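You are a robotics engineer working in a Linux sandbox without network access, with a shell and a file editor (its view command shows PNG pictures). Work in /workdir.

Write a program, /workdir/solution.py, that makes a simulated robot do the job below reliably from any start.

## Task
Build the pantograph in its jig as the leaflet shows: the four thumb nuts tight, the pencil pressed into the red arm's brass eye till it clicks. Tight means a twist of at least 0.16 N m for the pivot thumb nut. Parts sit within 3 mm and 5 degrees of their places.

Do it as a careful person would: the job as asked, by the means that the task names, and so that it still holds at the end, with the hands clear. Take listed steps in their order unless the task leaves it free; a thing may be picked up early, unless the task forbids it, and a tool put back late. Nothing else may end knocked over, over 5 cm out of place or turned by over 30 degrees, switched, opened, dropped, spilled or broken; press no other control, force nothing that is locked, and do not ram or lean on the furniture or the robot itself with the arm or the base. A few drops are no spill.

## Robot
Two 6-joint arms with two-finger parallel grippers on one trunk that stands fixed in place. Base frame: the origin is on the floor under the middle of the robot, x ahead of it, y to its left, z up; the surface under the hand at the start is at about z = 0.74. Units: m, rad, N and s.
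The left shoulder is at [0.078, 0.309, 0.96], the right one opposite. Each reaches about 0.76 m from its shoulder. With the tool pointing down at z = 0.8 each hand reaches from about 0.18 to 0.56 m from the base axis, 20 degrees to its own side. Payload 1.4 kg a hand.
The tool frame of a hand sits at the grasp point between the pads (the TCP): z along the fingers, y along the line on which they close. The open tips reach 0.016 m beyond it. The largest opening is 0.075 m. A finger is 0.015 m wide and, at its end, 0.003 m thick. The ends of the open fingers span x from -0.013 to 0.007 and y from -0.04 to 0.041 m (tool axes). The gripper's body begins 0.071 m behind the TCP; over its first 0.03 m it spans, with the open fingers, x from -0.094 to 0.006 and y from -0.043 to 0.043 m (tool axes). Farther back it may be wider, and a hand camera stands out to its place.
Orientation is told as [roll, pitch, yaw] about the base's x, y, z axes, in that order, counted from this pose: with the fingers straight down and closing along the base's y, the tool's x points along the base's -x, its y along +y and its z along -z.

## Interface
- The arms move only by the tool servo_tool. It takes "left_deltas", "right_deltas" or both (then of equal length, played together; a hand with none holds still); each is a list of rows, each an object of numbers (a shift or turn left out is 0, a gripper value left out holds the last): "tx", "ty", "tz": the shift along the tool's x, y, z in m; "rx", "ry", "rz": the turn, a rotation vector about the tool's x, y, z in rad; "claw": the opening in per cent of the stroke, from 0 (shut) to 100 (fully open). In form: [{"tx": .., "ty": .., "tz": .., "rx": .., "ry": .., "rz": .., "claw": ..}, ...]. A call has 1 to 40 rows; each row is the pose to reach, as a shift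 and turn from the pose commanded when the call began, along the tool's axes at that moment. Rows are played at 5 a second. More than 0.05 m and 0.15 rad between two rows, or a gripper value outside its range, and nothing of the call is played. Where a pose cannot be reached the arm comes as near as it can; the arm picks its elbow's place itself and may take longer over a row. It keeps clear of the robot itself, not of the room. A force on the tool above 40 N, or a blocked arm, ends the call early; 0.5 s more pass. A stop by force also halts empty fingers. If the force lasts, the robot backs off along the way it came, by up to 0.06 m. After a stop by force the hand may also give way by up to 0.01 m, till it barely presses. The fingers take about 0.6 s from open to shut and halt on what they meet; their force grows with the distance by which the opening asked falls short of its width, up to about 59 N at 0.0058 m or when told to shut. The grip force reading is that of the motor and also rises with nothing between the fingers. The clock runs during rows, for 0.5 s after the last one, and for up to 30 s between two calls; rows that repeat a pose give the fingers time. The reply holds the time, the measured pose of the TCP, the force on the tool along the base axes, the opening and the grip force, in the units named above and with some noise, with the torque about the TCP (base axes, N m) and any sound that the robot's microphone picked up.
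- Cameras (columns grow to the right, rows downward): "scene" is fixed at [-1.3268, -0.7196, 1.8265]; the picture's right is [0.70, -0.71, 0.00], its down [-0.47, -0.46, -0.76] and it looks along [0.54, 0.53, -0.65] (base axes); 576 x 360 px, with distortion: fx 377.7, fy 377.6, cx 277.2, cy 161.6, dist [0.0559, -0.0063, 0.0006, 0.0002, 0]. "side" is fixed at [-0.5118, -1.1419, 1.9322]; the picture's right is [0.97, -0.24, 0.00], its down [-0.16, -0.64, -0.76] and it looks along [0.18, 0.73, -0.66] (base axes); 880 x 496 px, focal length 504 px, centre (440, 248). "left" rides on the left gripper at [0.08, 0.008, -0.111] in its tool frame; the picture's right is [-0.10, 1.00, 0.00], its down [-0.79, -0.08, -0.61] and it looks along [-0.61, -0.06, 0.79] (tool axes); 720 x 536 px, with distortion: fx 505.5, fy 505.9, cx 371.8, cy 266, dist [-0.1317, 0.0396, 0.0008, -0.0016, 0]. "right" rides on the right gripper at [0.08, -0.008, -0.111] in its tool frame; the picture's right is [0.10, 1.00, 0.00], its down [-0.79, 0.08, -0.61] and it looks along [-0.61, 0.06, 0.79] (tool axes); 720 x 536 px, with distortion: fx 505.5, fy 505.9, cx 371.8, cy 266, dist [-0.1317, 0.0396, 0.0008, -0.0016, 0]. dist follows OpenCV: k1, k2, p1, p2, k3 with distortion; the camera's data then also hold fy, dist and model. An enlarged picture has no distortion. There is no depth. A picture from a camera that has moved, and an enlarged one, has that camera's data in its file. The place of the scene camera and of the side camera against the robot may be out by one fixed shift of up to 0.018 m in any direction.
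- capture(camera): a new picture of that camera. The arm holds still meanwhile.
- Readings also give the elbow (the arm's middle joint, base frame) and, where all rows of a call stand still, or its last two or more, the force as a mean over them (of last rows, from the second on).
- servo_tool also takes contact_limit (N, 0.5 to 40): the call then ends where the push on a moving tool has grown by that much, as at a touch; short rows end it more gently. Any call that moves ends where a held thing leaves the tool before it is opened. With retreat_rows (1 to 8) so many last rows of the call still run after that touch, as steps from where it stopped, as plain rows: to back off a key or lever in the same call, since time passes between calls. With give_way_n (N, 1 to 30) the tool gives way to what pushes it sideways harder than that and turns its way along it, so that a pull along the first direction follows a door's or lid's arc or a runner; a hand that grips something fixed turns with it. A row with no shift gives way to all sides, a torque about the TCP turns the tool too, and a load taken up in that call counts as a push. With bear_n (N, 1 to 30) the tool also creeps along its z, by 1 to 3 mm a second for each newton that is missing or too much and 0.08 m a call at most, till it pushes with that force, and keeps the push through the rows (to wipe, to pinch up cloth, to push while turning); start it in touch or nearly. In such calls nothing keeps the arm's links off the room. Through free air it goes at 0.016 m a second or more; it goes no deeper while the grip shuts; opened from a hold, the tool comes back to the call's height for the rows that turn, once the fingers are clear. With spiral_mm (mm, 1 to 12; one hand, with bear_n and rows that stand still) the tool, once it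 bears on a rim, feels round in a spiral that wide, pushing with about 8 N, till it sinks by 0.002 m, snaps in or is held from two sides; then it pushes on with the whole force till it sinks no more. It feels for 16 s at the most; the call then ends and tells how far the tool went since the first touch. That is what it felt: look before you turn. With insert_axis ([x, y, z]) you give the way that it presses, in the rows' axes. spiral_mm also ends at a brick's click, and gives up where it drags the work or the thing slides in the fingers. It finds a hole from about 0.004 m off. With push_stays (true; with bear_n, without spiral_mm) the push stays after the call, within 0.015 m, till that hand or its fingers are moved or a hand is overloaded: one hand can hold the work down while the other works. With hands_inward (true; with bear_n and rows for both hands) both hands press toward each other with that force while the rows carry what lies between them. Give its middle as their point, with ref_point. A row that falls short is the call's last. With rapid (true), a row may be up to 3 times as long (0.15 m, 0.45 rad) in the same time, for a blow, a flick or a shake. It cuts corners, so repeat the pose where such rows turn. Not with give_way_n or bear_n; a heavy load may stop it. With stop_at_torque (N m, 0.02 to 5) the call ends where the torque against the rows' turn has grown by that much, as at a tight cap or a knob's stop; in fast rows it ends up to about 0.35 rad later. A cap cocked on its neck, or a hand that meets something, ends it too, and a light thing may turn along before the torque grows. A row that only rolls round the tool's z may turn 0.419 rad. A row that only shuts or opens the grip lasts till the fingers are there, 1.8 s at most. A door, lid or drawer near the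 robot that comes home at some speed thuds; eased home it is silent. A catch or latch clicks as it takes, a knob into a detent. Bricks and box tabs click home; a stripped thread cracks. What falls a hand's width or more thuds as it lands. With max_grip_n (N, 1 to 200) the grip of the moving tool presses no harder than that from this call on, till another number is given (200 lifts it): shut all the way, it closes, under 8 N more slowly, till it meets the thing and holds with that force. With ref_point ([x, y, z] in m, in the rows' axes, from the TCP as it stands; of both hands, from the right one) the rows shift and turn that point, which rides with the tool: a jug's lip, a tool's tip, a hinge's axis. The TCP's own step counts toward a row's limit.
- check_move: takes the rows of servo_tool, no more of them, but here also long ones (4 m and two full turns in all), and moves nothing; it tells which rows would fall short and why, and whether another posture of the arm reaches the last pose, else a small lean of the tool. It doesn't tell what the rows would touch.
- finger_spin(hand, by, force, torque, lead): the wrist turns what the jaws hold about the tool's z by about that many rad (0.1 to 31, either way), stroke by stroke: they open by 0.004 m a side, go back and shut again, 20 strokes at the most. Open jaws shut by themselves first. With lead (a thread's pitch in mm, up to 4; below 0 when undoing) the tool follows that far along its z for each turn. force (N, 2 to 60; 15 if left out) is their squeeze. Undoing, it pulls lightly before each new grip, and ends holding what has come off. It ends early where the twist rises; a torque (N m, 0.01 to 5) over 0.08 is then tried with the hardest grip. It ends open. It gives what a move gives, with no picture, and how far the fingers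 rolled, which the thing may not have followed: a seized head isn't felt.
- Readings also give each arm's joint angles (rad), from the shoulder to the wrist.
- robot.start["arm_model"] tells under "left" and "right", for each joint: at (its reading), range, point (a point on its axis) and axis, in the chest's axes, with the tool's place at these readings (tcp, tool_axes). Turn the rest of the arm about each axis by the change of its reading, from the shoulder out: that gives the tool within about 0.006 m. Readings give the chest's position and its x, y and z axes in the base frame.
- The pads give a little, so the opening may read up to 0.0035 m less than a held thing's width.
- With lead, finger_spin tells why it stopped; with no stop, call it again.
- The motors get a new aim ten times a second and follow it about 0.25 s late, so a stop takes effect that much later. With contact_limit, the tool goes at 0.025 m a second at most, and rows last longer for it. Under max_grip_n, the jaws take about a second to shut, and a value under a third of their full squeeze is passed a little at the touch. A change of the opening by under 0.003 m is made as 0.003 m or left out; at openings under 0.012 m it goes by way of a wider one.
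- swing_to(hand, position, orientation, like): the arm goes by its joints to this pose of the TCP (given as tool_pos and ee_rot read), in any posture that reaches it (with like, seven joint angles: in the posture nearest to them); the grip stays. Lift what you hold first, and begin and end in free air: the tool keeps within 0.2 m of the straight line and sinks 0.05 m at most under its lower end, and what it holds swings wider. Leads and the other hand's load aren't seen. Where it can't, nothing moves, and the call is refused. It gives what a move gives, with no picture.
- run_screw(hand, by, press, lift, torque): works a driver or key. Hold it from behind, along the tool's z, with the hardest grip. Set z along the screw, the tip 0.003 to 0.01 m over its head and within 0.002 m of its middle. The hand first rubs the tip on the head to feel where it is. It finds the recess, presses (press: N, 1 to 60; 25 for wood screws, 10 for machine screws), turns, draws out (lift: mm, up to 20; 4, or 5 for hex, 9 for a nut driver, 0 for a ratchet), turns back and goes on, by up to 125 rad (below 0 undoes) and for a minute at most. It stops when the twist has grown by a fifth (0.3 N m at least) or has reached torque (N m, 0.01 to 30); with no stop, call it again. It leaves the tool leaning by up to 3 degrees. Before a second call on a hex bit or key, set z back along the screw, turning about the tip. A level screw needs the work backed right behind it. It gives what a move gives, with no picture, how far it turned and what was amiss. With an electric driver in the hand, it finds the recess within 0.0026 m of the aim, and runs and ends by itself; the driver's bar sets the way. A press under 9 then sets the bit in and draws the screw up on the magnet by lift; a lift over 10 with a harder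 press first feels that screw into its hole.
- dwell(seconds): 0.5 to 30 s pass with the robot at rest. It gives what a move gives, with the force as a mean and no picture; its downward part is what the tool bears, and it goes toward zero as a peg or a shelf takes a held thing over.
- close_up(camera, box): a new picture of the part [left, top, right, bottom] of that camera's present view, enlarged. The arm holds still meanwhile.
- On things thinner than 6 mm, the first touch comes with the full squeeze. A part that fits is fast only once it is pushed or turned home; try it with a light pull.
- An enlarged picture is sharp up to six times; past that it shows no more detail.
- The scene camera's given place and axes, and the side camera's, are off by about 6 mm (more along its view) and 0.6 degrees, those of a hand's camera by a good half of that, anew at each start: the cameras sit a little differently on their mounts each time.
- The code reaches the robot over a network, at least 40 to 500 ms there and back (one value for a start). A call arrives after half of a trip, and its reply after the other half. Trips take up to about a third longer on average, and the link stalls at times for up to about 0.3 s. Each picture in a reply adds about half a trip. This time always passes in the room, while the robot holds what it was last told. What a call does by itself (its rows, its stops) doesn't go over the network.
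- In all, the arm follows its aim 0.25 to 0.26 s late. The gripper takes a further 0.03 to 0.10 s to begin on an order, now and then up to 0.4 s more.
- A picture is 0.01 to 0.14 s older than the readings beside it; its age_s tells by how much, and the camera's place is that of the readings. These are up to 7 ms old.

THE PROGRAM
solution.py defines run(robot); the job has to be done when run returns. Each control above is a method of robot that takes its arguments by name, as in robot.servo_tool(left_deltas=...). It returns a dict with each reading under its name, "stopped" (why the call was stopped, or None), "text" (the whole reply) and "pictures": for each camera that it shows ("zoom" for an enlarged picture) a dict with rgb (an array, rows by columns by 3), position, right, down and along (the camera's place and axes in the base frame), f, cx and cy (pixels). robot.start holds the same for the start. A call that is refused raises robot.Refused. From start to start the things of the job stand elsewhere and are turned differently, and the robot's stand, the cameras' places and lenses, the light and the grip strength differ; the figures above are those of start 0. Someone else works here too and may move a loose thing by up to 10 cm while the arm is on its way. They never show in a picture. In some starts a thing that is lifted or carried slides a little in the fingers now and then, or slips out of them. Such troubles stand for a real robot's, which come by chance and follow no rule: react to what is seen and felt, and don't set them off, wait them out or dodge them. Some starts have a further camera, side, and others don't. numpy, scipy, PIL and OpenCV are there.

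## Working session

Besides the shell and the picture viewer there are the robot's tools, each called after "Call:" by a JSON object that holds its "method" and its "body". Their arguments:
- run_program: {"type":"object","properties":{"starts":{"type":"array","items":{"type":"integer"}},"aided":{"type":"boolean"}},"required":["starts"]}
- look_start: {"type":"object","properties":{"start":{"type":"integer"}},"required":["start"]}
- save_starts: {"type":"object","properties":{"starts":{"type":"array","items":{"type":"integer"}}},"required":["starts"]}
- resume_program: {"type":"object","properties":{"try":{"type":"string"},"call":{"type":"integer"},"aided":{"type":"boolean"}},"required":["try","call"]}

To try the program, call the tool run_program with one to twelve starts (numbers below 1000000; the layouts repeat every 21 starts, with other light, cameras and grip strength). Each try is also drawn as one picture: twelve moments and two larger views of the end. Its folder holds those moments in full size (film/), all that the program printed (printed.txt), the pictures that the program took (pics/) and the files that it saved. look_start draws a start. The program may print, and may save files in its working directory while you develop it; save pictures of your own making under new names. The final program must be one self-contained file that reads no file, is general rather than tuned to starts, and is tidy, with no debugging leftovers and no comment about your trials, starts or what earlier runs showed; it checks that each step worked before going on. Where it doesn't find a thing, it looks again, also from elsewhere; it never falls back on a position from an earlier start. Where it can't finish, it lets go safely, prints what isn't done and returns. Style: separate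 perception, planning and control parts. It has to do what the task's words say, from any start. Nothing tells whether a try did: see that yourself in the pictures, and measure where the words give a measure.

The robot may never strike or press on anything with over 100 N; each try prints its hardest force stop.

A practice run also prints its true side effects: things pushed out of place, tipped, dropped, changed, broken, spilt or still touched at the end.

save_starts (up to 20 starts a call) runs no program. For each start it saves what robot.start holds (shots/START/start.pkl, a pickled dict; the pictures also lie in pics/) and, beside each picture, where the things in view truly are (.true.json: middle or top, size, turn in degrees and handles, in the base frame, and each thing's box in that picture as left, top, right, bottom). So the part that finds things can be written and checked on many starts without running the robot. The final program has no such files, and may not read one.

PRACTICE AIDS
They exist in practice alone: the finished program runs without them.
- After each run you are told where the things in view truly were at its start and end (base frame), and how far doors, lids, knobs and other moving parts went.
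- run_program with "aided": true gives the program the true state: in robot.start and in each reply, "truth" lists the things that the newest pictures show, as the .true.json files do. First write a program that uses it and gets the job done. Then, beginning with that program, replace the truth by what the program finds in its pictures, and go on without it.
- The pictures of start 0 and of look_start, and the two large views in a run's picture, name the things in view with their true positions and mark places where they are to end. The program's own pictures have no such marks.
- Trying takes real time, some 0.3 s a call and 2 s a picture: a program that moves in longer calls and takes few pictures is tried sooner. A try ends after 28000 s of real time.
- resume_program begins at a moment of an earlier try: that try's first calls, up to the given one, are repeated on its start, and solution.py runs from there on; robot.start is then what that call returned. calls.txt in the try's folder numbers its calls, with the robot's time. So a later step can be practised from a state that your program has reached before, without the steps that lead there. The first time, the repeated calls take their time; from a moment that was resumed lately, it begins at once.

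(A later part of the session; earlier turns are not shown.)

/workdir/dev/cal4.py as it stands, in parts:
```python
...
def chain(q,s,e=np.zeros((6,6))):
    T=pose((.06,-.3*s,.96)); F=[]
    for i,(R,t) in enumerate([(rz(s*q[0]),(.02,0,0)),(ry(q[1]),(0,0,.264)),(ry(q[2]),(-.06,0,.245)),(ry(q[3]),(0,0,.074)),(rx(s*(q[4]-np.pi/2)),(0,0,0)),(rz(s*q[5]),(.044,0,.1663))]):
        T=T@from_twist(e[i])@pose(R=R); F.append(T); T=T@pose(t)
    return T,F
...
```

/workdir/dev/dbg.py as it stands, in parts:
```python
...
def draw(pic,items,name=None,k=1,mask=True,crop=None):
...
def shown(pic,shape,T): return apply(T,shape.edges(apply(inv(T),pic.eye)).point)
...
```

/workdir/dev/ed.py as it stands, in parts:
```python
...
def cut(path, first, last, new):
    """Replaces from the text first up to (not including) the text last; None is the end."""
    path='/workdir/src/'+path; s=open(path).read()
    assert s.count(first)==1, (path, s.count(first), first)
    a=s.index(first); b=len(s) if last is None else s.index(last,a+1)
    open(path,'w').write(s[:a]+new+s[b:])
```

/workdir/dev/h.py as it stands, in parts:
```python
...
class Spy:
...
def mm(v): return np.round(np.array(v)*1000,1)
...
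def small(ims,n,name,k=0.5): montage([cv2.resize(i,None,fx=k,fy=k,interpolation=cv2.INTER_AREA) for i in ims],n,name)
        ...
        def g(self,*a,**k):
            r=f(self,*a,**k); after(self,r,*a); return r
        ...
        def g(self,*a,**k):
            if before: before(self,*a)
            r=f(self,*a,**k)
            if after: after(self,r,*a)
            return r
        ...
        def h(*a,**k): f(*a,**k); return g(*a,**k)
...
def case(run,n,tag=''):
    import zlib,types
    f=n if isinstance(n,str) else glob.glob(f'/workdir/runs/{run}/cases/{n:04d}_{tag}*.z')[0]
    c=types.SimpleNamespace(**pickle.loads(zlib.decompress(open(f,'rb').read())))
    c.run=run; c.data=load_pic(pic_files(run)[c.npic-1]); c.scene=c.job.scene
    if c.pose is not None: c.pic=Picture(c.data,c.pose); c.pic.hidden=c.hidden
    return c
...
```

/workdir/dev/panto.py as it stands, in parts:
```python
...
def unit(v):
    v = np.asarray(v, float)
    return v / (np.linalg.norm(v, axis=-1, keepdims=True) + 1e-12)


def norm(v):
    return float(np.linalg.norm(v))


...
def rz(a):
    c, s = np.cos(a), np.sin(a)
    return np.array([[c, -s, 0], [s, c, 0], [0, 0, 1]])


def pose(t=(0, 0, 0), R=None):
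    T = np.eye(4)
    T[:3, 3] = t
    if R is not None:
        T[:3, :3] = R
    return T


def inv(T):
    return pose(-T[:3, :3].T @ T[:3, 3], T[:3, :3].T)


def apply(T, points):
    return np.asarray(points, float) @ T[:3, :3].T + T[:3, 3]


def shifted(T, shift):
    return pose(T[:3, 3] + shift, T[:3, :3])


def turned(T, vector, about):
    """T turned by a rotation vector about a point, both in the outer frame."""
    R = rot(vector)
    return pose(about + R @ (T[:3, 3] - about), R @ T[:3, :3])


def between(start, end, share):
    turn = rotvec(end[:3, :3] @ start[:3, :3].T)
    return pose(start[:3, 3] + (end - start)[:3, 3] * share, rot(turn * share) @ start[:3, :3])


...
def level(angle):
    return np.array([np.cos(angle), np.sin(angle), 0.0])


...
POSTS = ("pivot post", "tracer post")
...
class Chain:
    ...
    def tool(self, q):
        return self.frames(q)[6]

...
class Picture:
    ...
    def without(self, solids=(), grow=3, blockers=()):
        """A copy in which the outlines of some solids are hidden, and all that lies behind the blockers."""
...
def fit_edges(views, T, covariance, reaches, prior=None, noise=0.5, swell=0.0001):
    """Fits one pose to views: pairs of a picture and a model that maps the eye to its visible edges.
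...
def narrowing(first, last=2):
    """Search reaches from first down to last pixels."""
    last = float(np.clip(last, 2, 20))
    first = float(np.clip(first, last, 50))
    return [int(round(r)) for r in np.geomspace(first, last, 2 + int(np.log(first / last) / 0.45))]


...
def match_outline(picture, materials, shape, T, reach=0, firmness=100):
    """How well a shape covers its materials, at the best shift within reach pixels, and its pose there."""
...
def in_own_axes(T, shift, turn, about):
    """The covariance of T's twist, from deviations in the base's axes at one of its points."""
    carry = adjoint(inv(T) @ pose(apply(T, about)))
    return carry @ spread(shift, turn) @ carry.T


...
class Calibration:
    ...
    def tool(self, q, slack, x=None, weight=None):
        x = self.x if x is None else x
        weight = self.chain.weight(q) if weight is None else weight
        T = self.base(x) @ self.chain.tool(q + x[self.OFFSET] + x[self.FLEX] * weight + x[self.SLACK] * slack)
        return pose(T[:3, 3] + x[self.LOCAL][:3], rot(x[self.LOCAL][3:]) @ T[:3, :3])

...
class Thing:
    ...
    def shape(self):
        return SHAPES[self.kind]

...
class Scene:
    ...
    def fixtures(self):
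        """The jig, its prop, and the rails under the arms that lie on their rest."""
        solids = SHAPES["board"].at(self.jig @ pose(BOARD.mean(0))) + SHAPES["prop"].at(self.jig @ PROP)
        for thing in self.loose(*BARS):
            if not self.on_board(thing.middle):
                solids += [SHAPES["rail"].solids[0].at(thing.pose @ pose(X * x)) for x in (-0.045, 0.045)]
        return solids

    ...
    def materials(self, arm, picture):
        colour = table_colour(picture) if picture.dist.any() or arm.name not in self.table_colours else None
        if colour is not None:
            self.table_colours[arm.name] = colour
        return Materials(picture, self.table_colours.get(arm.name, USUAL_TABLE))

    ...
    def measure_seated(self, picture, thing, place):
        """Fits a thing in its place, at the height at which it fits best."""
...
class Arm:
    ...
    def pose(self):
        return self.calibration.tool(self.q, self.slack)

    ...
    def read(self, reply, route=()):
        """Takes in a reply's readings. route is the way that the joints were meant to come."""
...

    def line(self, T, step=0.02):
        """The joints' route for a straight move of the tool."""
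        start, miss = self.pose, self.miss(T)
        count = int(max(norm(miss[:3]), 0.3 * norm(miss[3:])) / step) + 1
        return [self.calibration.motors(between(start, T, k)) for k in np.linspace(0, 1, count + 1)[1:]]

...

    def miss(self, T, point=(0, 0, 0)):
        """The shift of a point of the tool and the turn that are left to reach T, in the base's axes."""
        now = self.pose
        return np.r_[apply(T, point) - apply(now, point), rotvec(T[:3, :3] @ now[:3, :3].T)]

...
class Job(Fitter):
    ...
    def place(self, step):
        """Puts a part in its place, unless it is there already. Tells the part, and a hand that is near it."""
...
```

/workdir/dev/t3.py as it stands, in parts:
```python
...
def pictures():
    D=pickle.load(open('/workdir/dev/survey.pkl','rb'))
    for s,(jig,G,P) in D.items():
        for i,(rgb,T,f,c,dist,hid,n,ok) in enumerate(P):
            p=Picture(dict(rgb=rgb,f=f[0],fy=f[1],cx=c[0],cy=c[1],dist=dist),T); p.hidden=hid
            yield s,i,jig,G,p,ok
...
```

```bash
cd /workdir; cat dev/h.py; cat dev/h3.py dev/h4.py dev/pl; ls dev runs | head -120
```

```text
import sys; sys.path.insert(0,'/workdir/dev')
sys.dont_write_bytecode=True
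import panto
from panto import *
import traceback
exec(open('/workdir/dev/dbg.py').read())
class Spy:
    def __init__(s,robot,n=0):
        s.r=robot; s.n=n; s.npic=0; s.start=robot.start; s.Refused=robot.Refused; s.log=[]; s.clock=0; s.truth=robot.start.get('truth')
    def __getattr__(s,name):
        if name.startswith('__'): raise AttributeError(name)
        f=getattr(s.r,name)
        def call(**kw):
            r=f(**kw); s.n+=1; s.npic+=name in('capture','close_up')
            s.clock=r.get('clock',s.clock); s.truth=r.get('truth',s.truth)
            s.log.append((s.n,name,kw,{k:v for k,v in r.items() if k!='pictures'}))
            return r
        return call
def checkpoint(w,label):
    spy=w.arms[0].robot
    for a in w.arms: a.robot=None
    pickle.dump((spy.n,w),open(f'ck_{label}.pkl','wb'))
    for a in w.arms: a.robot=spy
    print(f'[ck {label} call {spy.n} t={spy.clock:.0f}]')
def restore(robot,path):
    n,w=pickle.load(open(path,'rb'))
    spy=Spy(robot,n)
    for a in w.arms: a.robot=spy; a.__dict__.setdefault('clicked',False); a.__dict__.setdefault('in_step',True)
    return spy,w
def savelog(spy): pickle.dump(spy.log,open('log.pkl','wb'))
def mm(v): return np.round(np.array(v)*1000,1)
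def describe(T):
    return f'{mm(T[:3,3])} yaw {np.degrees(heading(T[:3,0])):.0f} tilt {np.degrees(np.arccos(np.clip(T[2,2],-1,1))):.1f}'
def tooldesc(T):
    return f'{mm(T[:3,3])} lean {np.degrees(np.arccos(np.clip(-T[2,2],-1,1))):.0f} yaw {np.degrees(heading(T[:3,1]))-90:.0f}'
def seat_pose(S,name): return S.jig@pose(SEAT[name]-Z*JIG_THICKNESS)
def near_truth(spy,kind,p):
    ts=[t for t in (spy.truth or []) if kind in t['name']]
    return min(ts,key=lambda t:norm(np.array(t['centre'])-p)) if ts else None
def tr(spy,kind,p):
    t=near_truth(spy,kind,p)
    return t and (t['centre'],t['yaw'],t['tilt'],t['foot_top_z'])
def extra(r):
    return ' | '.join(l for l in r['text'].split('\n') if not any(l.startswith(k) for k in('left_','right_','chest','clock','right joints','left joints','stops so far')))
def choose(w,kind,goal):
    ms=[(plan_move(w.scene,w.arms,t,goal),t) for t in w.scene.loose(kind)]
    ms=[x for x in ms if x[0]]
    return min(ms,key=lambda x:x[0].cost)
def say(step,t,m):
    print(step.name,m.arm.name,'final' if m.final else 'RELAY',round(m.cost,1),m.grasp.width,tooldesc(t.pose@m.grasp.tool),'->',tooldesc(m.goal@m.grasp.tool))
def heldpic(arm):
    tp=tool_picture(arm,arm.last_picture); return draw(tp,[(shown(tp,arm.held.shape,arm.hold),(0,0,255))])
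def seenpic(w,arm,t):
    p=w.scene.view(arm,arm.last_picture); return draw(p,[(shown(p,t.shape,t.pose),(0,0,255))])
def small(ims,n,name,k=0.5): montage([cv2.resize(i,None,fx=k,fy=k,interpolation=cv2.INTER_AREA) for i in ims],n,name)
def get(w,step,ims):
    for k in range(3):
        try: return get1(w,step,ims)
        except Trouble as e:
            print('TROUBLE',e)
            for a in w.arms:
                if not a.parked: a.move(shifted(a.pose,Z*0.04))
def get1(w,step,ims):
    goal=w.scene.jig@step.place
    while True:
        m,t=choose(w,step.kind,goal); w.inspect(m.arm,t,t.pose@m.grasp.tool)
        m,t=choose(w,step.kind,goal); say(step,t,m); arm=m.arm
        ex=w.examine
        def spyex(arm,t):
            try: ex(arm,t)
            finally: ims.append(seenpic(w,arm,t)); print(' seen',describe(t.pose))
        w.examine=spyex
        try: w.pick(t,m)
        finally: del w.examine
        fit=w.carry(arm,m.goal,0.04); ims.append(heldpic(arm))
        print(' held',arm.opening,round(fit.support,2),fit.count,mm(to_twist(arm.hold@m.grasp.tool)))
        if m.final: return m,t
        w.lay_down(arm,m.goal); w.let_go(arm)
def trace(w,spy):
    """Prints what the skills do."""
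    import functools
    def wrapm(cls,name,after):
        f=getattr(cls,name)
        if hasattr(f,'orig'): f=f.orig
        def g(self,*a,**k):
            r=f(self,*a,**k); after(self,r,*a); return r
        g.orig=f; setattr(cls,name,g)
    def pre(): return f'[{spy.n} {spy.clock:.0f}s]'
    wrapm(Worker,'check_hold',lambda s,fit,arm:print(pre(),'  hold',round(fit.support,2),fit.count,mm(to_twist(arm.hold@arm.grasp.tool)),arm.opening))
    def worked(arm,r,stages,point,*a):
        T=arm.load; print(pre(),'  work',mm(apply(inv(w.scene.jig),apply(T,point))),'tilt',round(np.degrees(np.arccos(np.clip(T[2,2],-1,1))),1),spy.log[-1][3][arm.name+'_contact_force'],extra(spy.log[-1][3]))
    wrapm(Arm,'work',worked)
    def ran(arm,r,*a):
        kw=spy.log[-1][2]; rep=spy.log[-1][3]
        if kw.get('max_grip_n')==TURNING_GRIP: print(pre(),'  stroke',arm.twist,arm.opening,rep[arm.name+'_contact_force'],extra(rep))
        elif extra(rep): print(pre(),'  note',extra(rep))
    wrapm(Arm,'run',ran)
def short(T): return f'{np.round(T[:3,3]*1000).astype(int)} L{np.degrees(np.arccos(np.clip(-T[2,2],-1,1))):.0f} y{np.degrees(wrap(heading(T[:3,1])-np.pi/2)):.0f}'
def watch(job,spy,pics=True):
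    """Logs what the job does, saves checkpoints and overlay pictures."""
    def pre(): return f'[{spy.n} {spy.clock:.0f}s]'
    def wrapm(cls,name,before=None,after=None):
        f=getattr(cls,name); f=getattr(f,'orig',f)
        def g(self,*a,**k):
            if before: before(self,*a)
            r=f(self,*a,**k)
            if after: after(self,r,*a)
            return r
        g.orig=f; setattr(cls,name,g)
    def wrapf(name,after):
        f=getattr(panto,name); f=getattr(f,'orig',f)
        def g(*a,**k):
            r=f(*a,**k); after(r,*a); return r
        g.orig=f; setattr(panto,name,g)
    os.makedirs('o',exist_ok=True)
    def save(tag,im): cv2.imwrite(f'o/{spy.n:04d}_{tag}.jpg',im)
    def ck(self,step):
        sb=self.setbacks; self.setbacks=None
        checkpoint(self,f'{spy.n}'); self.setbacks=sb
        print(pre(),'STEP',step.name,flush=True); savelog(spy)
    wrapm(Job,'perform',ck)
    wrapm(Job,'regroup',lambda s,step:print(pre(),'REGROUP',[(a.name,a.held and a.held.kind,a.opening) for a in s.arms if not a.parked]))
    wrapm(Worker,'prepare',None,lambda s,r:print(pre(),'prepared',describe(s.scene.jig),[(t.kind[:8],round(t.score,2),*np.round(t.middle[:2]*100).astype(int).tolist()) for t in s.scene.things]))
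    wrapm(Worker,'survey',lambda s,*a:print(pre(),'survey'))
    wrapm(Worker,'seek',lambda s,k,p,e:print(pre(),'seek',mm(p)))
    wrapm(Worker,'inspect',None,lambda s,r,arm,t,*a:None if t in r else print(pre(),' inspect: not seen',t.kind,mm(t.middle),t in s.scene.things))
    wrapm(Worker,'pick',lambda s,t,m:print(pre(),' pick',t.kind,round(t.score,2),m.arm.name,'final' if m.final else 'RELAY',round(m.cost,1),m.grasp.width,'rough'*m.grasp.rough,short(t.pose@m.grasp.tool),'->',m.goal is not None and short(m.goal@m.grasp.tool),'lying'*int(t.pose[2,2]<0.9)))
    wrapm(Worker,'press',lambda s,p,*a:print(pre(),' press',mm(apply(inv(s.scene.jig),p))))
    wrapm(Worker,'drag',lambda s,t,p:print(pre(),' drag',t.kind,round(t.score,2),p.press.arm.name,short(p.tools[0]),'->',short(p.tools[-1]),'lying'*int(t.pose[2,2]<0.9)))
    wrapm(Worker,'lean_on',None,lambda s,r,p,*a:print(pre(),'  leaning',p.arm.name,mm(apply(inv(s.scene.jig),apply(p.arm.pose,p.tip))),spy.log[-1][3][p.arm.name+'_contact_force']))
    wrapm(Scene,'locate_hand',None,lambda s,r,arm,pic:None if r else print(pre(),'  nofix'))
    def measured(s,fit,pic,mat,t):
        if fit is None: print(pre(),'  measure hidden'); save('meas',draw(pic,[(shown(pic,t.shape,t.pose),(0,0,255))])); return
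        print(pre(),'  measure',t.kind,round(fit.support,2),fit.count,mm(fit.pose[:3,3]-t.pose[:3,3]),describe(fit.pose))
        save('meas',draw(pic,[(shown(pic,t.shape,fit.pose),(0,0,255))]))
    wrapm(Scene,'measure',None,measured)
    def seated(s,fit,pic,t,T):
        print(pre(),'  seated',t.kind,round(fit.support,2),fit.count,mm(apply(fit.pose,t.shape.middle)-apply(T,t.shape.middle)))
        save('seat',draw(pic,[(shown(pic,t.shape,fit.pose),(0,0,255))]))
    wrapm(Scene,'measure_seated',None,seated)
    def held(fit,arm,data):
        d=to_twist(fit.pose@arm.grasp.tool)
        print(pre(),'  hold',round(fit.support,2),fit.count,mm(d[:3]),np.round(np.degrees(d[3:]),1),arm.opening)
        tp=tool_picture(arm,data); save('hold',draw(tp,[(shown(tp,arm.held.shape,fit.pose),(0,0,255))]))
    wrapf('locate_held',held)
    def worked(arm,r,stages,point,*a):
        T=arm.load; print(pre(),'  work',mm(apply(inv(job.scene.jig),apply(T,point))),'tilt',round(np.degrees(np.arccos(np.clip(T[2,2],-1,1))),1),spy.log[-1][3][arm.name+'_contact_force'],extra(spy.log[-1][3]))
    wrapm(Arm,'work',None,worked)
    strokes=[]
    def ran(arm,r,*a):
        rep=spy.log[-1][3]
        if extra(rep): print(pre(),'  note',extra(rep)[:200])
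    wrapm(Arm,'run',None,ran)
    wrapf('plan_strokes',lambda p,*a:(strokes.clear(),print(pre(),' strokes',p and (p.arm.name,np.round(np.degrees(p[2:]))))))
    tw=getattr(Fitter.twist,'orig',Fitter.twist)
    def twist(arm,stroke,pad):
        n=len(spy.log); r=tw(arm,stroke,pad); rep=spy.log[n][3]
        strokes.append(f"{rep[arm.name+'_ft_torque'][2]:.2f}"+(f'!{np.linalg.norm(stroke-arm.q,axis=1).argmin()}/{len(stroke)}' if r else ''))
        if r and extra(rep).count('|'): print(pre(),'  note',extra(rep)[:250])
        return r
    twist.orig=tw; Fitter.twist=staticmethod(twist)
    tg=getattr(Fitter.tighten,'orig',Fitter.tighten)
    def tighten(s,*a):
        try: return tg(s,*a)
        finally: print(pre(),'  twists',' '.join(strokes))
    tighten.orig=tg; Fitter.tighten=tighten
def dump_cases(job,spy):
    """Saves the state at each perception call, to be run again offline."""
    import zlib
    os.makedirs('cases',exist_ok=True)
    def put(tag,pic,**kw):
        saved=[(a.robot,a.last_picture) for a in job.arms]; sb=job.setbacks; job.setbacks=None
        for a in job.arms: a.robot=a.last_picture=None
        d=dict(kw,job=job,n=spy.n,npic=spy.npic,tag=tag,pose=pic and pic.pose,hidden=pic and pic.hidden)
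        open(f'cases/{spy.n:04d}_{tag}.z','wb').write(zlib.compress(pickle.dumps(d),1))
        for a,(r,l) in zip(job.arms,saved): a.robot,a.last_picture=r,l
        job.setbacks=sb
    def hook(cls,name,f):
        g=getattr(cls,name)
        def h(*a,**k): f(*a,**k); return g(*a,**k)
        h.orig=getattr(g,'orig',g); setattr(cls,name,h)
    hook(Scene,'search',lambda s,arm,pic,kinds,*a,**k:put('search',pic,arm=arm,kinds=tuple(kinds),caller=sys._getframe(2).f_code.co_name))
    hook(Scene,'measure',lambda s,pic,mat,t:put('measure',pic,thing=t,T=t.pose))
    hook(Scene,'measure_seated',lambda s,pic,t,T,*a,**k:put('seated',pic,thing=t,T=T))
    hook(panto,'locate_held',lambda arm,data:put('held',None,arm=arm))
def case(run,n,tag=''):
    import zlib,types
    f=n if isinstance(n,str) else glob.glob(f'/workdir/runs/{run}/cases/{n:04d}_{tag}*.z')[0]
    c=types.SimpleNamespace(**pickle.loads(zlib.decompress(open(f,'rb').read())))
    c.run=run; c.data=load_pic(pic_files(run)[c.npic-1]); c.scene=c.job.scene
    if c.pose is not None: c.pic=Picture(c.data,c.pose); c.pic.hidden=c.hidden
    return c
def pic_files(run): return sorted((f for f in glob.glob(f'/workdir/runs/{run}/pics/*.png') if not os.path.basename(f).startswith('000_')),key=lambda f:int(os.path.basename(f).split('_')[0]))
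def load_pic(f):
    d=json.load(open(f[:-4]+'.json')); d['rgb']=cv2.imread(f)[...,::-1].copy(); return d
def play(robot,path=None,until=None,most=None):
    if most: panto.MOST_FAILURES=most
    if path:
        spy,job=restore(robot,path); job.setbacks=(Trouble,robot.Refused)
    else:
        spy=Spy(robot); job=Job(spy)
    watch(job,spy); dump_cases(job,spy)
    if until:
        ns=Job.next_step
        Job.next_step=lambda s:None if until in s.done else ns(s)
    try:
        job.build(); job.withdraw()
    except Exception:
        traceback.print_exc(file=sys.stdout)
    savelog(spy)
    out=sys.stdout
    print(' '*6000+'RESULT',f'{spy.clock:.0f}s',dict(job.failures),'undone',[s.name for g in LEAFLET for s in g if s.name not in job.done])
"""Replays measure / measure_seated: h3.py glob tag"""
exec(open('/workdir/dev/h.py').read())
import re
tag=sys.argv[2]
for R in sorted(glob.glob('/workdir/runs/'+sys.argv[1])):
    run=R.split('/')[-1]; old={}
    for l in open(R+'/printed.txt'):
        m=re.match(r'\[(\d+) \d+s\]   '+tag+r' [a-z ]*(.*?\])',l)
        if m: old[int(m[1])]=m[2]
    for f in sorted(glob.glob(R+f'/cases/*_{tag}.z')):
        c=case(run,f); t=c.thing; S=c.scene
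        if tag=='seated':
            fit=S.measure_seated(c.pic,t,c.T); off=apply(fit.pose,t.shape.middle)-apply(c.T,t.shape.middle)
        else:
            arm=next(a for a in c.job.arms if not a.parked); fit=S.measure(c.pic,S.materials(arm,c.pic),t)
            if fit is None: continue
            off=fit.pose[:3,3]-t.pose[:3,3]
        print(run[4:],c.n,t.kind,'|',old.get(c.n),'|',round(fit.support,2),fit.count,mm(off),'|',round(np.degrees(np.arcsin(unit(c.pic.eye-t.middle)[2]))))
"""near against far hold fits: h4.py glob part parts"""
exec(open('/workdir/dev/h.py').read())
def both(arm, data):
    shape, hold, grasp = arm.held.shape, arm.hold, arm.grasp
    pads = fingers(grasp.width + 0.0008)
    picture = tool_picture(arm, data).without(pads if arm.held.kind in POSTS else (), 4, pads)
    pad = apply(hold, grasp.point)
    across = hold[:3, 0] if arm.held.kind in BARS else unit(np.cross(Y, pad - picture.eye))
    scale = picture.scale(hold[:3, 3])
    def fit_from(slide, swing, shift, turn):
        covariance = in_own_axes(hold, (shift, 0.0004, shift), (0.008, turn, 0.008), grasp.point)
        covariance[5, 5] += (0.12 * grasp.round * (len(symmetries_of(arm.held.kind)) == 4)) ** 2
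        guess = shifted(turned(hold, Y * swing, pad), across * slide)
        return fit_edges([(picture, shape.edges)], guess, covariance, narrowing(0.004 * scale, 3 * shape.roughness * scale), hold)
    near = fit_from(0, 0, 0.0015, 0.05)
    swings = (0,) if near.support > 0.7 else (0, -0.2, 0.2, -0.4, 0.4)
    far = max((fit_from(slide, swing, 0.004, 0.2) for slide in np.linspace(-0.01, 0.01, 5) for swing in swings), key=lambda fit: fit.merit)
    return near,far
for R in sorted(glob.glob('/workdir/runs/'+sys.argv[1]))[int(sys.argv[2])::int(sys.argv[3])]:
    run=R.split('/')[-1]; last=None
    for f in sorted(glob.glob(R+'/cases/*_held.z')):
        c=case(run,f); arm=c.arm
        same=last is not None and np.allclose(last,arm.taken_at); last=arm.taken_at
        near,far=both(arm,c.data)
        d=lambda fit:(mm(apply(fit.pose,arm.grasp.point)-apply(arm.hold,arm.grasp.point))[::2],round(np.degrees(rotvec(fit.pose[:3,:3]@arm.hold[:3,:3].T)[1])))
        tip=norm(apply(far.pose,0*Z)-apply(near.pose,0*Z))
        if far.merit>1.1*near.merit and tip>0.002 or near.support<0.6:
            print(run,c.n,'+' if same else ' ',arm.held.kind,f'w{arm.grasp.width*1000:.0f}',round(near.support,2),near.count,*d(near),'|',round(far.support,2),far.count,*d(far),'| tip',round(tip*1000,1),'TAKEN'*int(far.merit > 1.1 * near.merit and far.support > min(0.78, near.support + 0.22)),flush=True)
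#!/bin/bash
# usage: pl run [sed range]
R="${2:-1,\$}"; R="${R%p}"
grep -v '^\[ck' /workdir/runs/$1/printed.txt | sed 's/; the commanded pose is now the measured one//; s/np.float64//g; s/ *RESULT/RESULT/; s/(the readings are from after the stop)//' | sed -n "${R}p" | cut -c1-${3:-170}
dev:
an1.py
an2.py
an3.py
b1.py
b2.py
base0.py
body.pkl
build.py
c1.py
c2.py
c3.py
c4.py
c5.py
cal1.pkl
cal1.py
cal2.py
cal3.py
cal4.py
cal5.py
cov.py
d1.py
d2.py
d3.py
dbg.py
dims.py
ed.py
f1.py
f2.py
f3.py
f4.py
feas.py
fix
geo.py
h.py
h1.py
h2.py
h3.py
h4.py
j1.py
j2.py
j3.py
jig1.pkl
jigfit0.py
jigfit1.py
k0.py
k1.py
k2.py
k3.py
k4.py
k5.py
k6.py
kin0.py
lay.py
lg.py
lg2.py
lib.py
m1.py
mo.py
mp.py
n1.py
n2.py
p1.py
p2.py
p3.py
p4.py
p5.py
p6.py
panto.py
pd.py
pl
plugs.py
q1.py
q2.py
replay.py
rp.py
rp2.py
s1.py
stiff.py
survey.pkl
t1.py
t10.py
t11.py
t2.py
t3.py
t4.py
t5.py
t6.py
t7.py
t8.py
t9
t9.py
t9s.py
tk.py
v043
v1.py
world.py
x_nuts.py

runs:
003_start13
004_start2
005_start2
006_start2
007_start2
008_start0
008_start1
008_start10
008_start3
008_start4
008_start5
008_start6
008_start7
008_start8
008_start9
009_start2
009_start3
009_start7
010_start2
010_start8
```

```bash
cd /workdir; for k in "pivot post" "tracer post" "anchor block" "anchor arm" "link arm" "pencil arm" "thumb nut" "pencil"; do echo "== $k"; cat runs/04[79]_*/printed.txt | grep "  seated $k [01]" | sed "s/.*seated $k //" | awk '{printf "%.1f\n", int($1*20)/20+0.001}' | sort | uniq -c | tr '\n' ' '; echo; done; grep -H "  seated \(pivot\|tracer\|anchor block\)" runs/04[79]_*/printed.txt | awk '$(6)<0.8' | sed 's/runs.//; s/.printed.txt//' | cut -c1-110
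```

```text
== pivot post
      3 0.3       5 0.4       2 0.5       1 0.6       4 0.7      16 0.8      27 0.9      21 1.0 
== tracer post
      1 0.4       3 0.5       1 0.6       1 0.7       5 0.8       2 0.9      12 1.0 
== anchor block
      1 0.5       2 0.8      14 0.9       4 1.0 
== anchor arm
      1 0.9       6 1.0 
== link arm
      1 0.2       3 0.3       1 0.4       1 0.6       1 0.7       2 0.8       4 0.9       5 1.0 
== pencil arm
      2 0.9       3 1.0 
== thumb nut
      1 0.5       5 0.6      31 0.7      10 0.8       3 0.9 
== pencil
      1 0.4       2 0.5       1 0.9 
047_start33:[282 502s]   seated tracer post 0.77 48 [ 0.2  0.1 -0. ]
047_start34:[121 247s]   seated pivot post 0.76 59 [-0.1 -0.2  0.5]
047_start34:[220 397s]   seated pivot post 0.47 60 [-0.4  0.7  2. ]
047_start34:[223 399s]   seated pivot post 0.41 73 [-0.3  0.3  8.8]
047_start34:[226 403s]   seated pivot post 0.41 74 [0.2 0.1 9.6]
047_start34:[260 449s]   seated pivot post 0.49 72 [-0.5  0.9  8.4]
047_start34:[263 451s]   seated pivot post 0.55 58 [-0.1  0.8 -1. ]
047_start34:[314 523s]   seated pivot post 0.3 73 [-0.2 -0.1  8.5]
047_start34:[317 526s]   seated pivot post 0.44 48 [-1.  -0.6 -3.4]
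047_start34:[320 529s]   seated pivot post 0.32 73 [-0.4 -0.1  8. ]
047_start35:[141 303s]   seated pivot post 0.79 56 [-0.2  0.5  0.2]
047_start36:[206 376s]   seated tracer post 0.75 44 [0.7 1.1 5.9]
047_start36:[249 440s]   seated tracer post 0.42 48 [-0.1  0.8 -1.8]
047_start36:[252 442s]   seated tracer post 0.47 72 [-0.3  0.1  7.8]
047_start36:[255 446s]   seated tracer post 0.45 73 [-0.1  0.6  7.9]
047_start37:[259 556s]   seated tracer post 0.76 41 [-0.6  1.3  5.8]
047_start38:[492 931s]   seated tracer post 0.49 53 [-0.3 -0.3  9. ]
047_start38:[495 934s]   seated tracer post 0.61 56 [-1.3 -0.3 -3.5]
047_start40:[83 199s]   seated pivot post 0.67 63 [-0.5  0.1 -0.6]
047_start40:[155 339s]   seated pivot post 0.75 51 [-0.6  0.   0.5]
047_start44:[94 221s]   seated pivot post 0.74 50 [ 0.2  0.2 -0.2]
047_start48:[139 262s]   seated pivot post 0.77 44 [ 0.3 -0.5 -0. ]
049_start54:[100 193s]   seated pivot post 0.74 57 [-0.1  0.5  0. ]
049_start55:[108 221s]   seated pivot post 0.79 64 [ 0.1 -0.3 -0.2]
049_start55:[134 257s]   seated pivot post 0.44 66 [0.1 0.2 2.7]
049_start55:[137 260s]   seated pivot post 0.44 57 [0.  1.1 2.3]
049_start55:[140 262s]   seated pivot post 0.34 55 [0.2 0.7 0.3]
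049_start56:[78 157s]   seated pivot post 0.75 55 [-0.4  0.4  0.2]
049_start56:[172 308s]   seated pivot post 0.74 56 [-0.3  0.2  0.2]
049_start56:[204 360s]   seated anchor block 0.47 89 [-1.3  0.4  2.1]
049_start57:[199 405s]   seated tracer post 0.66 63 [-0.   0.3 -0.7]
```

```bash
cd /workdir; cat > dev/h5.py <<'EOF'
"""tilted hypotheses for seated pegs: h5.py glob"""
exec(open('/workdir/dev/h.py').read())
import time
def tilted(S,picture,thing,place):
    others = [solid for other in S.things if other is not thing and other.seat for solid in other.solids]
    picture = picture.without(blockers=others + S.fixtures()[:1])
    scale, fits = picture.scale(place[:3, 3]), []
    mouth=place[:3,3]*(1,1,0)+Z*S.jig[2,3]
    for (rise,tilt),a in itertools.product(((0.004,0.12),(0.006,0.27),(0.006,0.42)),np.arange(8)*np.pi/4):
        T=turned(shifted(place,Z*rise),place[:3,:3]@level(a)*tilt,mouth)
        covariance = in_own_axes(T, (0.002, 0.002, 0.002), 0.08, apply(inv(T),mouth))
        fits.append(fit_edges([(picture, thing.shape.edges)], T, covariance, narrowing(max(0.003 * scale, 5), 3 * thing.shape.roughness * scale)))
    return max(fits,key=lambda f:f.merit)
ims=[]
for R in sorted(glob.glob('/workdir/runs/'+sys.argv[1]))[int(sys.argv[2])::2]:
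    run=R.split('/')[-1]
    for f in sorted(glob.glob(R+f'/cases/*_seated.z')):
        c=case(run,f); t=c.thing; S=c.scene
        if t.kind not in POSTS+('anchor block',): continue
        fit=S.measure_seated(c.pic,t,c.T); off=apply(fit.pose,t.shape.middle)-apply(c.T,t.shape.middle)
        if fit.support>0.85: continue
        t0=time.time(); g=tilted(S,c.pic,t,c.T); o2=apply(g.pose,t.shape.middle)-apply(c.T,t.shape.middle)
        print(run,c.n,t.kind,'|',round(fit.support,2),fit.count,mm(off),round(np.degrees(np.arccos(fit.pose[2,2]))),'|',round(g.support,2),g.count,mm(o2),round(np.degrees(np.arccos(g.pose[2,2]))),'| ratio',round(g.merit/fit.merit,2),round(time.time()-t0,1),flush=True)
EOF
(python dev/h5.py '04[79]_*' 0 > /tmp/a0.txt & python dev/h5.py '04[79]_*' 1 > /tmp/a1.txt; wait); cat /tmp/a0.txt /tmp/a1.txt | sort
```

```text
047_start33 95 pivot post | 0.77 57 [-0.3 -0.   0.5] 3 | 0.87 61 [-3.7 -0.2  0.4] 17 | ratio 1.16 0.4
047_start34 220 pivot post | 0.45 59 [-0.3  0.7  0.9] 3 | 0.59 61 [-1.8  1.1  2.7] 4 | ratio 1.33 0.5
047_start34 223 pivot post | 0.5 73 [-0.2  0.2  9.3] 2 | 0.61 71 [-4.4 -4.2  4.5] 21 | ratio 1.22 0.4
047_start34 226 pivot post | 0.49 74 [-0.4  0.2 14.2] 3 | 0.55 73 [-3.4 -5.4  5.6] 26 | ratio 1.12 0.4
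047_start34 260 pivot post | 0.51 64 [-0.   0.9  5.5] 2 | 0.46 78 [5.4 0.4 5. ] 25 | ratio 1.0 0.5
047_start34 263 pivot post | 0.61 73 [-0.2  0.8  7.8] 1 | 0.56 72 [-4.8 -4.8  4.7] 25 | ratio 0.9 0.5
047_start34 314 pivot post | 0.23 75 [-0.1  0.4  8.8] 1 | 0.57 62 [-3.1 -5.1  4.9] 19 | ratio 2.28 0.5
047_start34 317 pivot post | 0.53 49 [-1.1 -0.6 -3.5] 3 | 0.65 71 [-3.8 -1.7  6.2] 14 | ratio 1.48 0.4
047_start34 320 pivot post | 0.31 51 [ 0.  -0.1  0.8] 1 | 0.42 66 [-3.9 -6.7  5. ] 29 | ratio 1.56 0.4
047_start34 356 pivot post | 0.84 63 [ 0.  -0.1  0.4] 1 | 0.88 59 [-3.3 -0.1  1.8] 14 | ratio 1.02 0.4
047_start35 173 anchor block | 0.82 99 [-2.2  1.2  3.4] 1 | 0.82 99 [-2.1  1.5  3.2] 1 | ratio 0.99 0.6
047_start36 206 tracer post | 0.8 44 [0.6 1.4 9.4] 3 | 0.89 34 [-0.4  1.1  3.6] 6 | ratio 0.98 0.4
047_start36 249 tracer post | 0.55 70 [-0.5 -0.   7.3] 2 | 0.6 67 [0.1 4.8 5.9] 16 | ratio 1.07 0.5
047_start36 252 tracer post | 0.63 73 [-0.1 -0.4  7.9] 2 | 0.6 70 [-3.8  5.5  3. ] 25 | ratio 0.93 0.4
047_start36 255 tracer post | 0.43 73 [-0.   0.6  7.7] 1 | 0.57 69 [0.9 7.3 6.3] 24 | ratio 1.3 0.4
047_start37 110 pivot post | 0.81 65 [ 0.2 -1.1 -0.3] 0 | 0.63 79 [ 1.3 -1.3  6.9] 5 | ratio 0.86 0.4
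047_start37 259 tracer post | 0.79 44 [-0.3  1.1  4.7] 2 | 0.71 39 [-0.3  1.1  4.1] 3 | ratio 0.85 0.4
047_start38 171 pivot post | 0.82 34 [0.6 0.7 0.2] 0 | 0.59 43 [0.9 0.1 2.4] 6 | ratio 0.81 0.4
047_start38 492 tracer post | 0.62 43 [-1.8  0.2 -3.5] 1 | 0.95 43 [-3.2  0.4  2.9] 12 | ratio 1.53 0.4
047_start38 495 tracer post | 0.46 56 [-1.2 -0.4 -3.2] 0 | 0.65 73 [-3.1 -4.7  3.5] 21 | ratio 1.61 0.4
047_start39 92 pivot post | 0.79 63 [ 0.2 -0.1 -0.6] 2 | 0.8 57 [-1.  -0.   0.3] 0 | ratio 0.96 0.4
047_start40 83 pivot post | 0.76 61 [-0.3  0.2 -2.6] 0 | 0.56 65 [-6.7  0.5  4.5] 27 | ratio 0.76 0.4
047_start41 148 pivot post | 0.8 54 [ 0.2 -0.1 -0.7] 0 | 0.75 61 [-6.4 -0.7  1.3] 19 | ratio 0.99 0.5
047_start44 122 pivot post | 0.85 41 [0.1 0.6 0.1] 0 | 0.63 45 [-1.4  1.3  3.9] 11 | ratio 0.78 0.5
047_start46 66 pivot post | 0.85 57 [-0.6  1.3  0.4] 1 | 0.86 65 [-1.5  1.3  0.7] 1 | ratio 1.09 0.5
049_start54 100 pivot post | 0.74 57 [-0.1  0.5  0. ] 2 | 0.62 71 [7.7 1.3 1.5] 27 | ratio 0.93 0.4
049_start54 124 pivot post | 0.84 53 [ 0.   0.3 -0.8] 1 | 0.82 53 [ 0.2  0.5 -1.1] 1 | ratio 0.98 0.4
049_start55 108 pivot post | 0.79 64 [ 0.1 -0.3 -0.2] 2 | 0.85 63 [-0.3 -0.3  0.3] 1 | ratio 1.07 0.4
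049_start55 134 pivot post | 0.44 66 [0.1 0.2 2.7] 1 | 0.74 62 [-3.6  1.3  4.6] 22 | ratio 1.63 0.5
049_start55 137 pivot post | 0.44 57 [0.  1.1 2.3] 2 | 0.81 57 [0.8 1.5 1.1] 8 | ratio 1.85 0.5
049_start55 140 pivot post | 0.34 55 [0.2 0.7 0.3] 1 | 0.89 57 [-0.   1.8  1.8] 9 | ratio 2.64 0.5
049_start55 336 pivot post | 0.84 66 [ 0.3  0.  -0.1] 1 | 0.83 66 [0.1 0.  0.1] 1 | ratio 0.99 0.5
049_start56 172 pivot post | 0.74 56 [-0.3  0.2  0.2] 2 | 0.9 61 [-4.5  0.1  0.6] 19 | ratio 1.26 0.5
049_start56 204 anchor block | 0.47 89 [-1.3  0.4  2.1] 1 | 0.89 89 [-3.8  1.3  1.7] 0 | ratio 1.89 0.5
049_start56 78 pivot post | 0.75 55 [-0.4  0.4  0.2] 2 | 0.51 56 [0.8 0.9 2.3] 7 | ratio 0.68 0.4
049_start57 127 pivot post | 0.84 56 [ 0.2 -0.3 -0.7] 0 | 0.69 65 [-1.8 -0.3  3. ] 13 | ratio 0.89 0.5
049_start57 199 tracer post | 0.66 63 [-0.   0.3 -0.7] 4 | 0.7 61 [1.6 0.3 3.3] 5 | ratio 1.04 0.4
049_start57 78 pivot post | 0.82 65 [ 0.2 -0.3 -0.4] 1 | 0.8 65 [ 0.  -0.3 -0.3] 1 | ratio 0.97 0.4
049_start59 78 pivot post | 0.83 63 [-0.3 -0.9  0.3] 2 | 0.92 61 [-4.6 -0.3  4. ] 16 | ratio 1.09 0.4
049_start62 95 pivot post | 0.82 54 [ 0.1  0.7 -0.6] 1 | 0.79 54 [ 0.4  1.  -0.9] 1 | ratio 0.96 0.5
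049_start65 145 pivot post | 0.85 63 [-0.1  0.1 -0.1] 1 | 0.81 63 [-1.2  0.3  0.8] 1 | ratio 0.96 0.4
049_start67 129 pivot post | 0.83 63 [-0.2  0.1 -0.4] 1 | 0.97 57 [-2.1  0.   0.5] 18 | ratio 1.12 0.5
049_start69 67 pivot post | 0.84 50 [ 0.3 -0.3 -0.5] 1 | 0.53 53 [-0.6  0.2  2.3] 6 | ratio 0.65 0.4
```

```bash
cd /workdir; cat > dev/h6.py <<'EOF'
"""joint askew fits"""
exec(open('/workdir/dev/h.py').read())
import time
def askew(S,pictures,thing,place):
    others = [solid for other in S.things if other is not thing and other.seat for solid in other.solids]
    views=[(p.without(blockers=others + S.fixtures()[:1]),thing.shape.edges) for p in pictures]
    scale, fits = pictures[0].scale(place[:3, 3]), []
    mouth=place[:3,3]*(1,1,0)+Z*S.jig[2,3]
    for (rise,tilt,yaw),a in itertools.product(((0.003,0.12,0),(0.006,0.25,0),(0.006,0.42,0),(0.007,0.3,0.5),(0.007,0.3,-0.5)),np.arange(8)*np.pi/4):
        T=turned(shifted(place,Z*rise),place[:3,:3]@level(a)*tilt,mouth)@pose(R=rz(yaw))
        covariance = in_own_axes(T, (0.003, 0.003, 0.003), (0.12,0.12,0.3), apply(inv(T),mouth))
        fits.append(fit_edges(views, T, covariance, narrowing(0.004 * scale, 4 * thing.shape.roughness * scale)))
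    return max(fits,key=lambda f:f.merit)
ims=[]
for run,ns in (('047_start34',(220,223,226)),('047_start34',(260,263)),('047_start34',(314,317,320)),('047_start36',(249,252,255)),('047_start38',(492,495)),('049_start55',(134,137,140))):
    cs=[case(run,n,'seated') for n in ns]; c=cs[0]; t=c.thing
    t0=time.time(); g=askew(c.scene,[c.pic for c in cs],t,c.T); o2=apply(g.pose,t.shape.middle)-apply(c.T,t.shape.middle)
    print(run,ns,t.kind,round(g.support,2),g.count,mm(o2),round(np.degrees(np.arccos(g.pose[2,2]))),round(time.time()-t0,1),flush=True)
    row=[draw(c.pic,[(shown(c.pic,t.shape,g.pose),(0,0,255))]) for c in cs]
    ims+=row+[row[0]*0]*(3-len(row))
small(ims,3,'m1.png',0.42)
EOF
python dev/h6.py
```

```text
047_start34 (220, 223, 226) pivot post 0.43 212 [-3.7 -4.1  6.1] 21 2.1
047_start34 (260, 263) pivot post 0.59 105 [ 7.2 -4.8  2.7] 1 1.4
047_start34 (314, 317, 320) pivot post 0.49 220 [-4.8 -2.4  8.1] 8 2.5
047_start36 (249, 252, 255) tracer post 0.49 205 [5.2 4.4 2.2] 27 2.2
047_start38 (492, 495) tracer post 0.72 96 [-0.6 -0.  -8.9] 11 1.5
049_start55 (134, 137, 140) pivot post 0.94 166 [1.3 1.7 0.7] 9 2.6
```

View /workdir/m1.png

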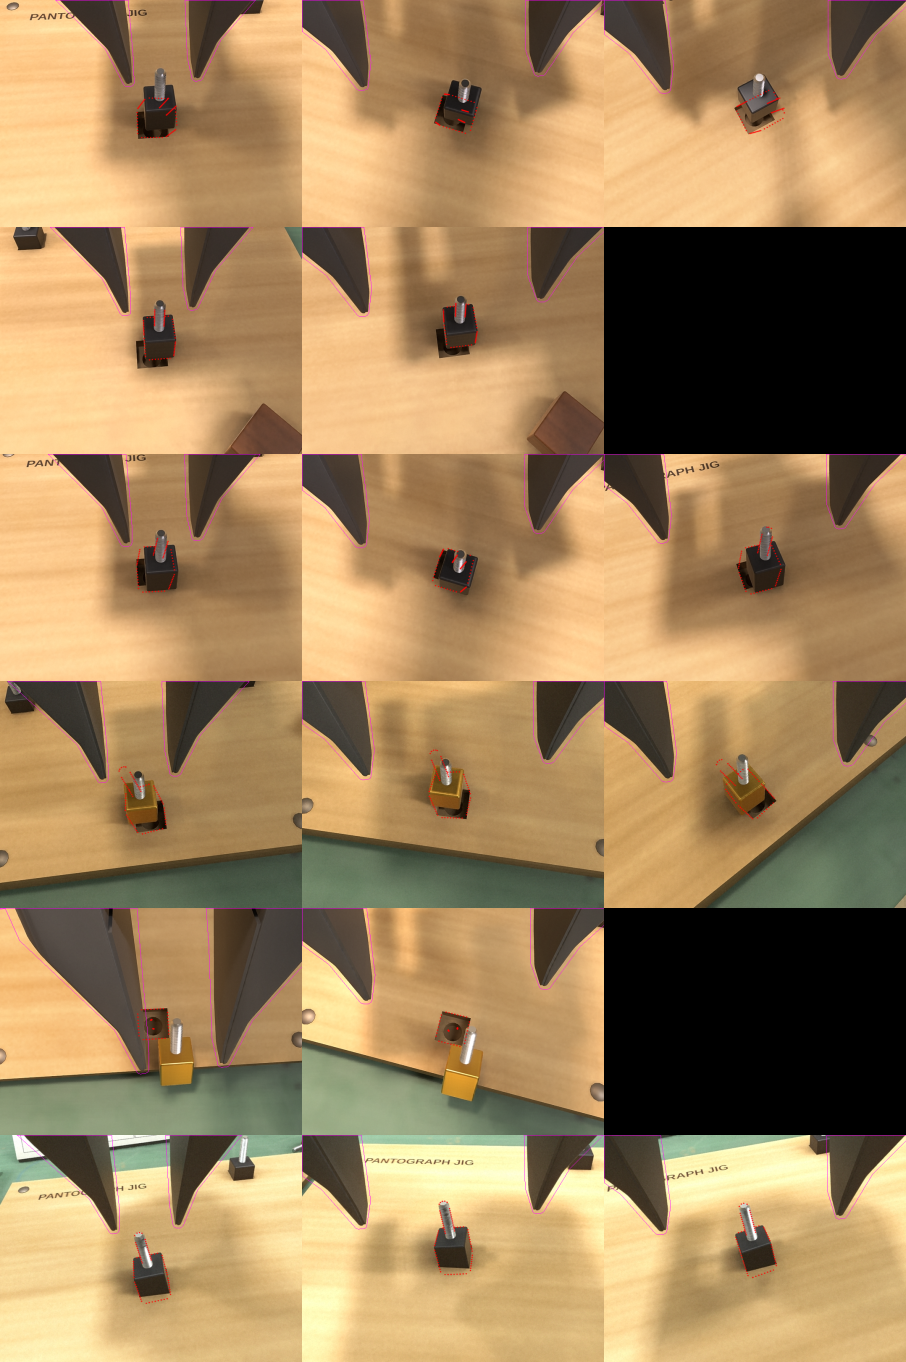

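```bash
cd /workdir; python - <<'EOF'
s=open('dev/h6.py').read()
a=s.index('    for (rise'); b=s.index('ims=[]')
s=s[:a]+'''    for (rise,aside,tilt,yaw),a in itertools.product(((0.003,0,0.12,0),(0.006,0,0.3,0),(0.008,0.004,0,0),(0.008,0.003,0,0.4),(0.008,0.003,0,-0.4)),np.arange(8)*np.pi/4):
        out=place[:3,:3]@level(a)
        T=turned(shifted(place,Z*rise+out*aside),np.cross(Z,out)*tilt,mouth)@pose(R=rz(yaw))
        covariance = in_own_axes(T, 0.002, (0.08,0.08,0.25), apply(inv(T),mouth))
        fits.append(fit_edges(views, T, covariance, narrowing(0.003 * scale, 4 * thing.shape.roughness * scale)))
    return max(fits,key=lambda f:f.merit)
'''+s[b:]
s=s.replace("round(time.time()-t0,1),flush","round(time.time()-t0,1),[round(match_outline(c.pic,c.scene.materials(next(a for a in c.job.arms if not a.parked),c.pic),t.shape,g.pose,2).cover,2) for c in cs],flush")
open('dev/h6.py','w').write(s)
EOF
python dev/h6.py
```

```text
047_start34 (220, 223, 226) pivot post 0.74 181 [ 5.8 -4.4  6.3] 1 1.8 [np.float64(0.88), np.float64(0.85), np.float64(0.32)]
047_start34 (260, 263) pivot post 0.89 114 [ 5.5 -4.5  6.2] 3 1.2 [np.float64(0.92), np.float64(0.92)]
047_start34 (314, 317, 320) pivot post 0.7 221 [-5.  -4.9  8.3] 2 1.8 [np.float64(0.84), np.float64(0.74), np.float64(0.77)]
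047_start36 (249, 252, 255) tracer post 0.87 219 [4.4 4.5 8.3] 1 1.7 [np.float64(0.88), np.float64(0.85), np.float64(0.89)]
047_start38 (492, 495) tracer post 0.58 108 [-4.5 -0.3  4.6] 6 1.3 [np.float64(0.05), np.float64(-0.09)]
049_start55 (134, 137, 140) pivot post 0.95 166 [1.3 1.7 0.7] 9 1.9 [np.float64(0.68), np.float64(0.54), np.float64(0.69)]
```

View /workdir/m1.png

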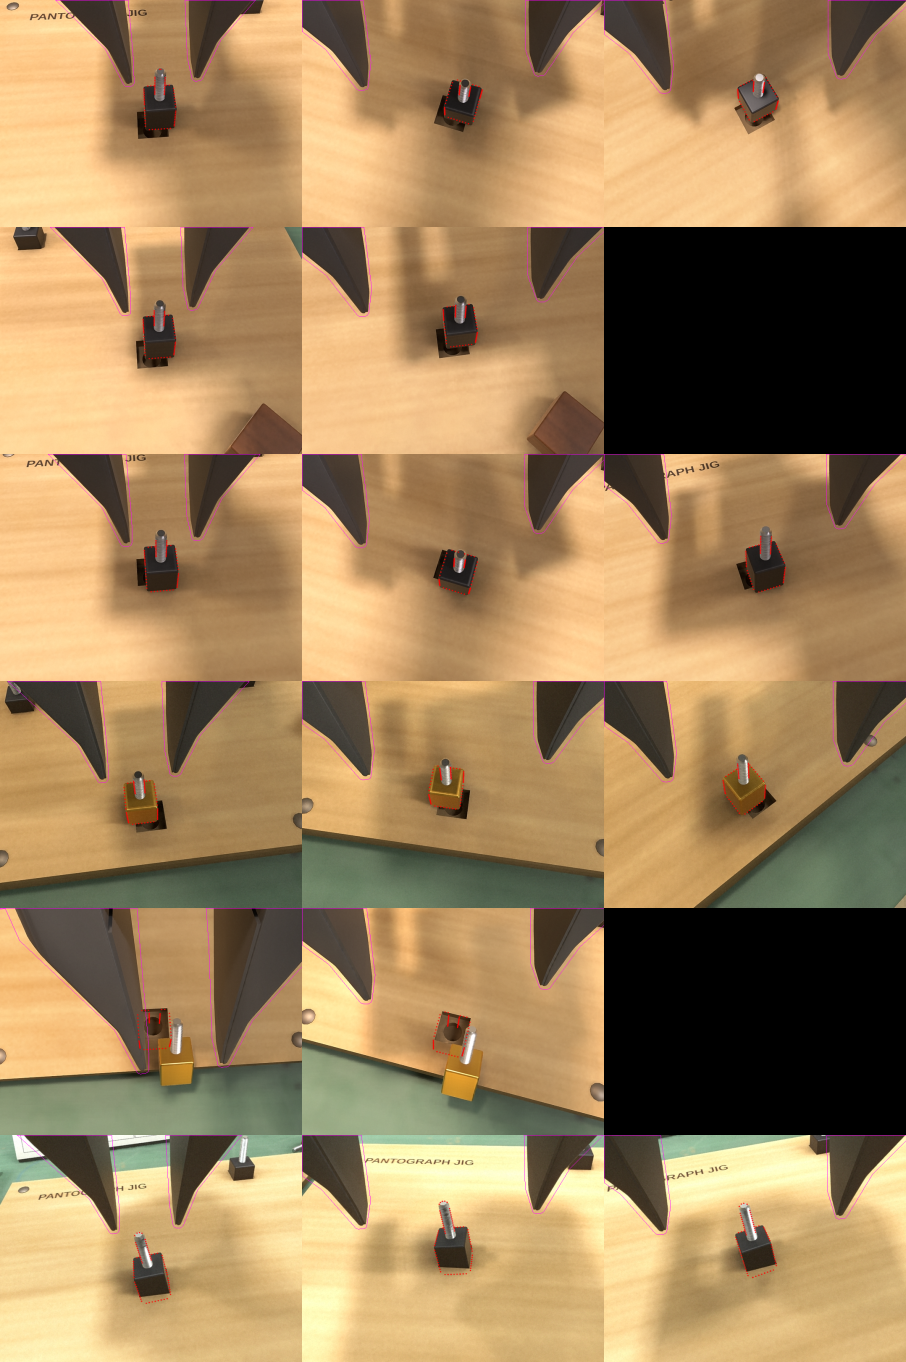

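```bash
cd /workdir; cat > /tmp/e1.py <<'EOF'
import sys; sys.path.insert(0,'/workdir/dev')
from ed import *
import re
# reach clamp
cut('70_arm','    def line(self, T','    def miss(self','''    def reachable(self, T):
        """T, drawn in toward the shoulder where the arm would come too near to being straight."""
        inward = unit((self.chain.shoulder - T[:3, 3]) * (1, 1, 0))
        nearer = (shifted(T, inward * distance) for distance in np.arange(0, 0.1, 0.001))
        return next((other for other in nearer if self.calibration.motors(other)[2] > STRAIGHTEST), T)

    def motors(self, T):
        return self.calibration.motors(self.reachable(T))

    def line(self, T, step=0.02):
        """The joints' route for a straight move of the tool."""
        start, miss = self.pose, self.miss(T)
        count = int(max(norm(miss[:3]), 0.3 * norm(miss[3:])) / step) + 1
        return [self.motors(between(start, T, k)) for k in np.linspace(0, 1, count + 1)[1:]]

    def move(self, T, step=0.02, **options):
        self.run(self.line(T, step), **options)

    def rise(self, height, step=0.012, start=None, **options):
        self.move(shifted(self.pose if start is None else start, Z * height), step, **options)

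''')
EOF
cat dev/ed.py
```

```text
def sub(path, old, new):
    path='/workdir/src/'+path; s=open(path).read()
    assert s.count(old)==1, (path, s.count(old), old)
    open(path,'w').write(s.replace(old,new))
def cut(path, first, last, new):
    """Replaces from the text first up to (not including) the text last; None is the end."""
    path='/workdir/src/'+path; s=open(path).read()
    assert s.count(first)==1, (path, s.count(first), first)
    a=s.index(first); b=len(s) if last is None else s.index(last,a+1)
    open(path,'w').write(s[:a]+new+s[b:])
```

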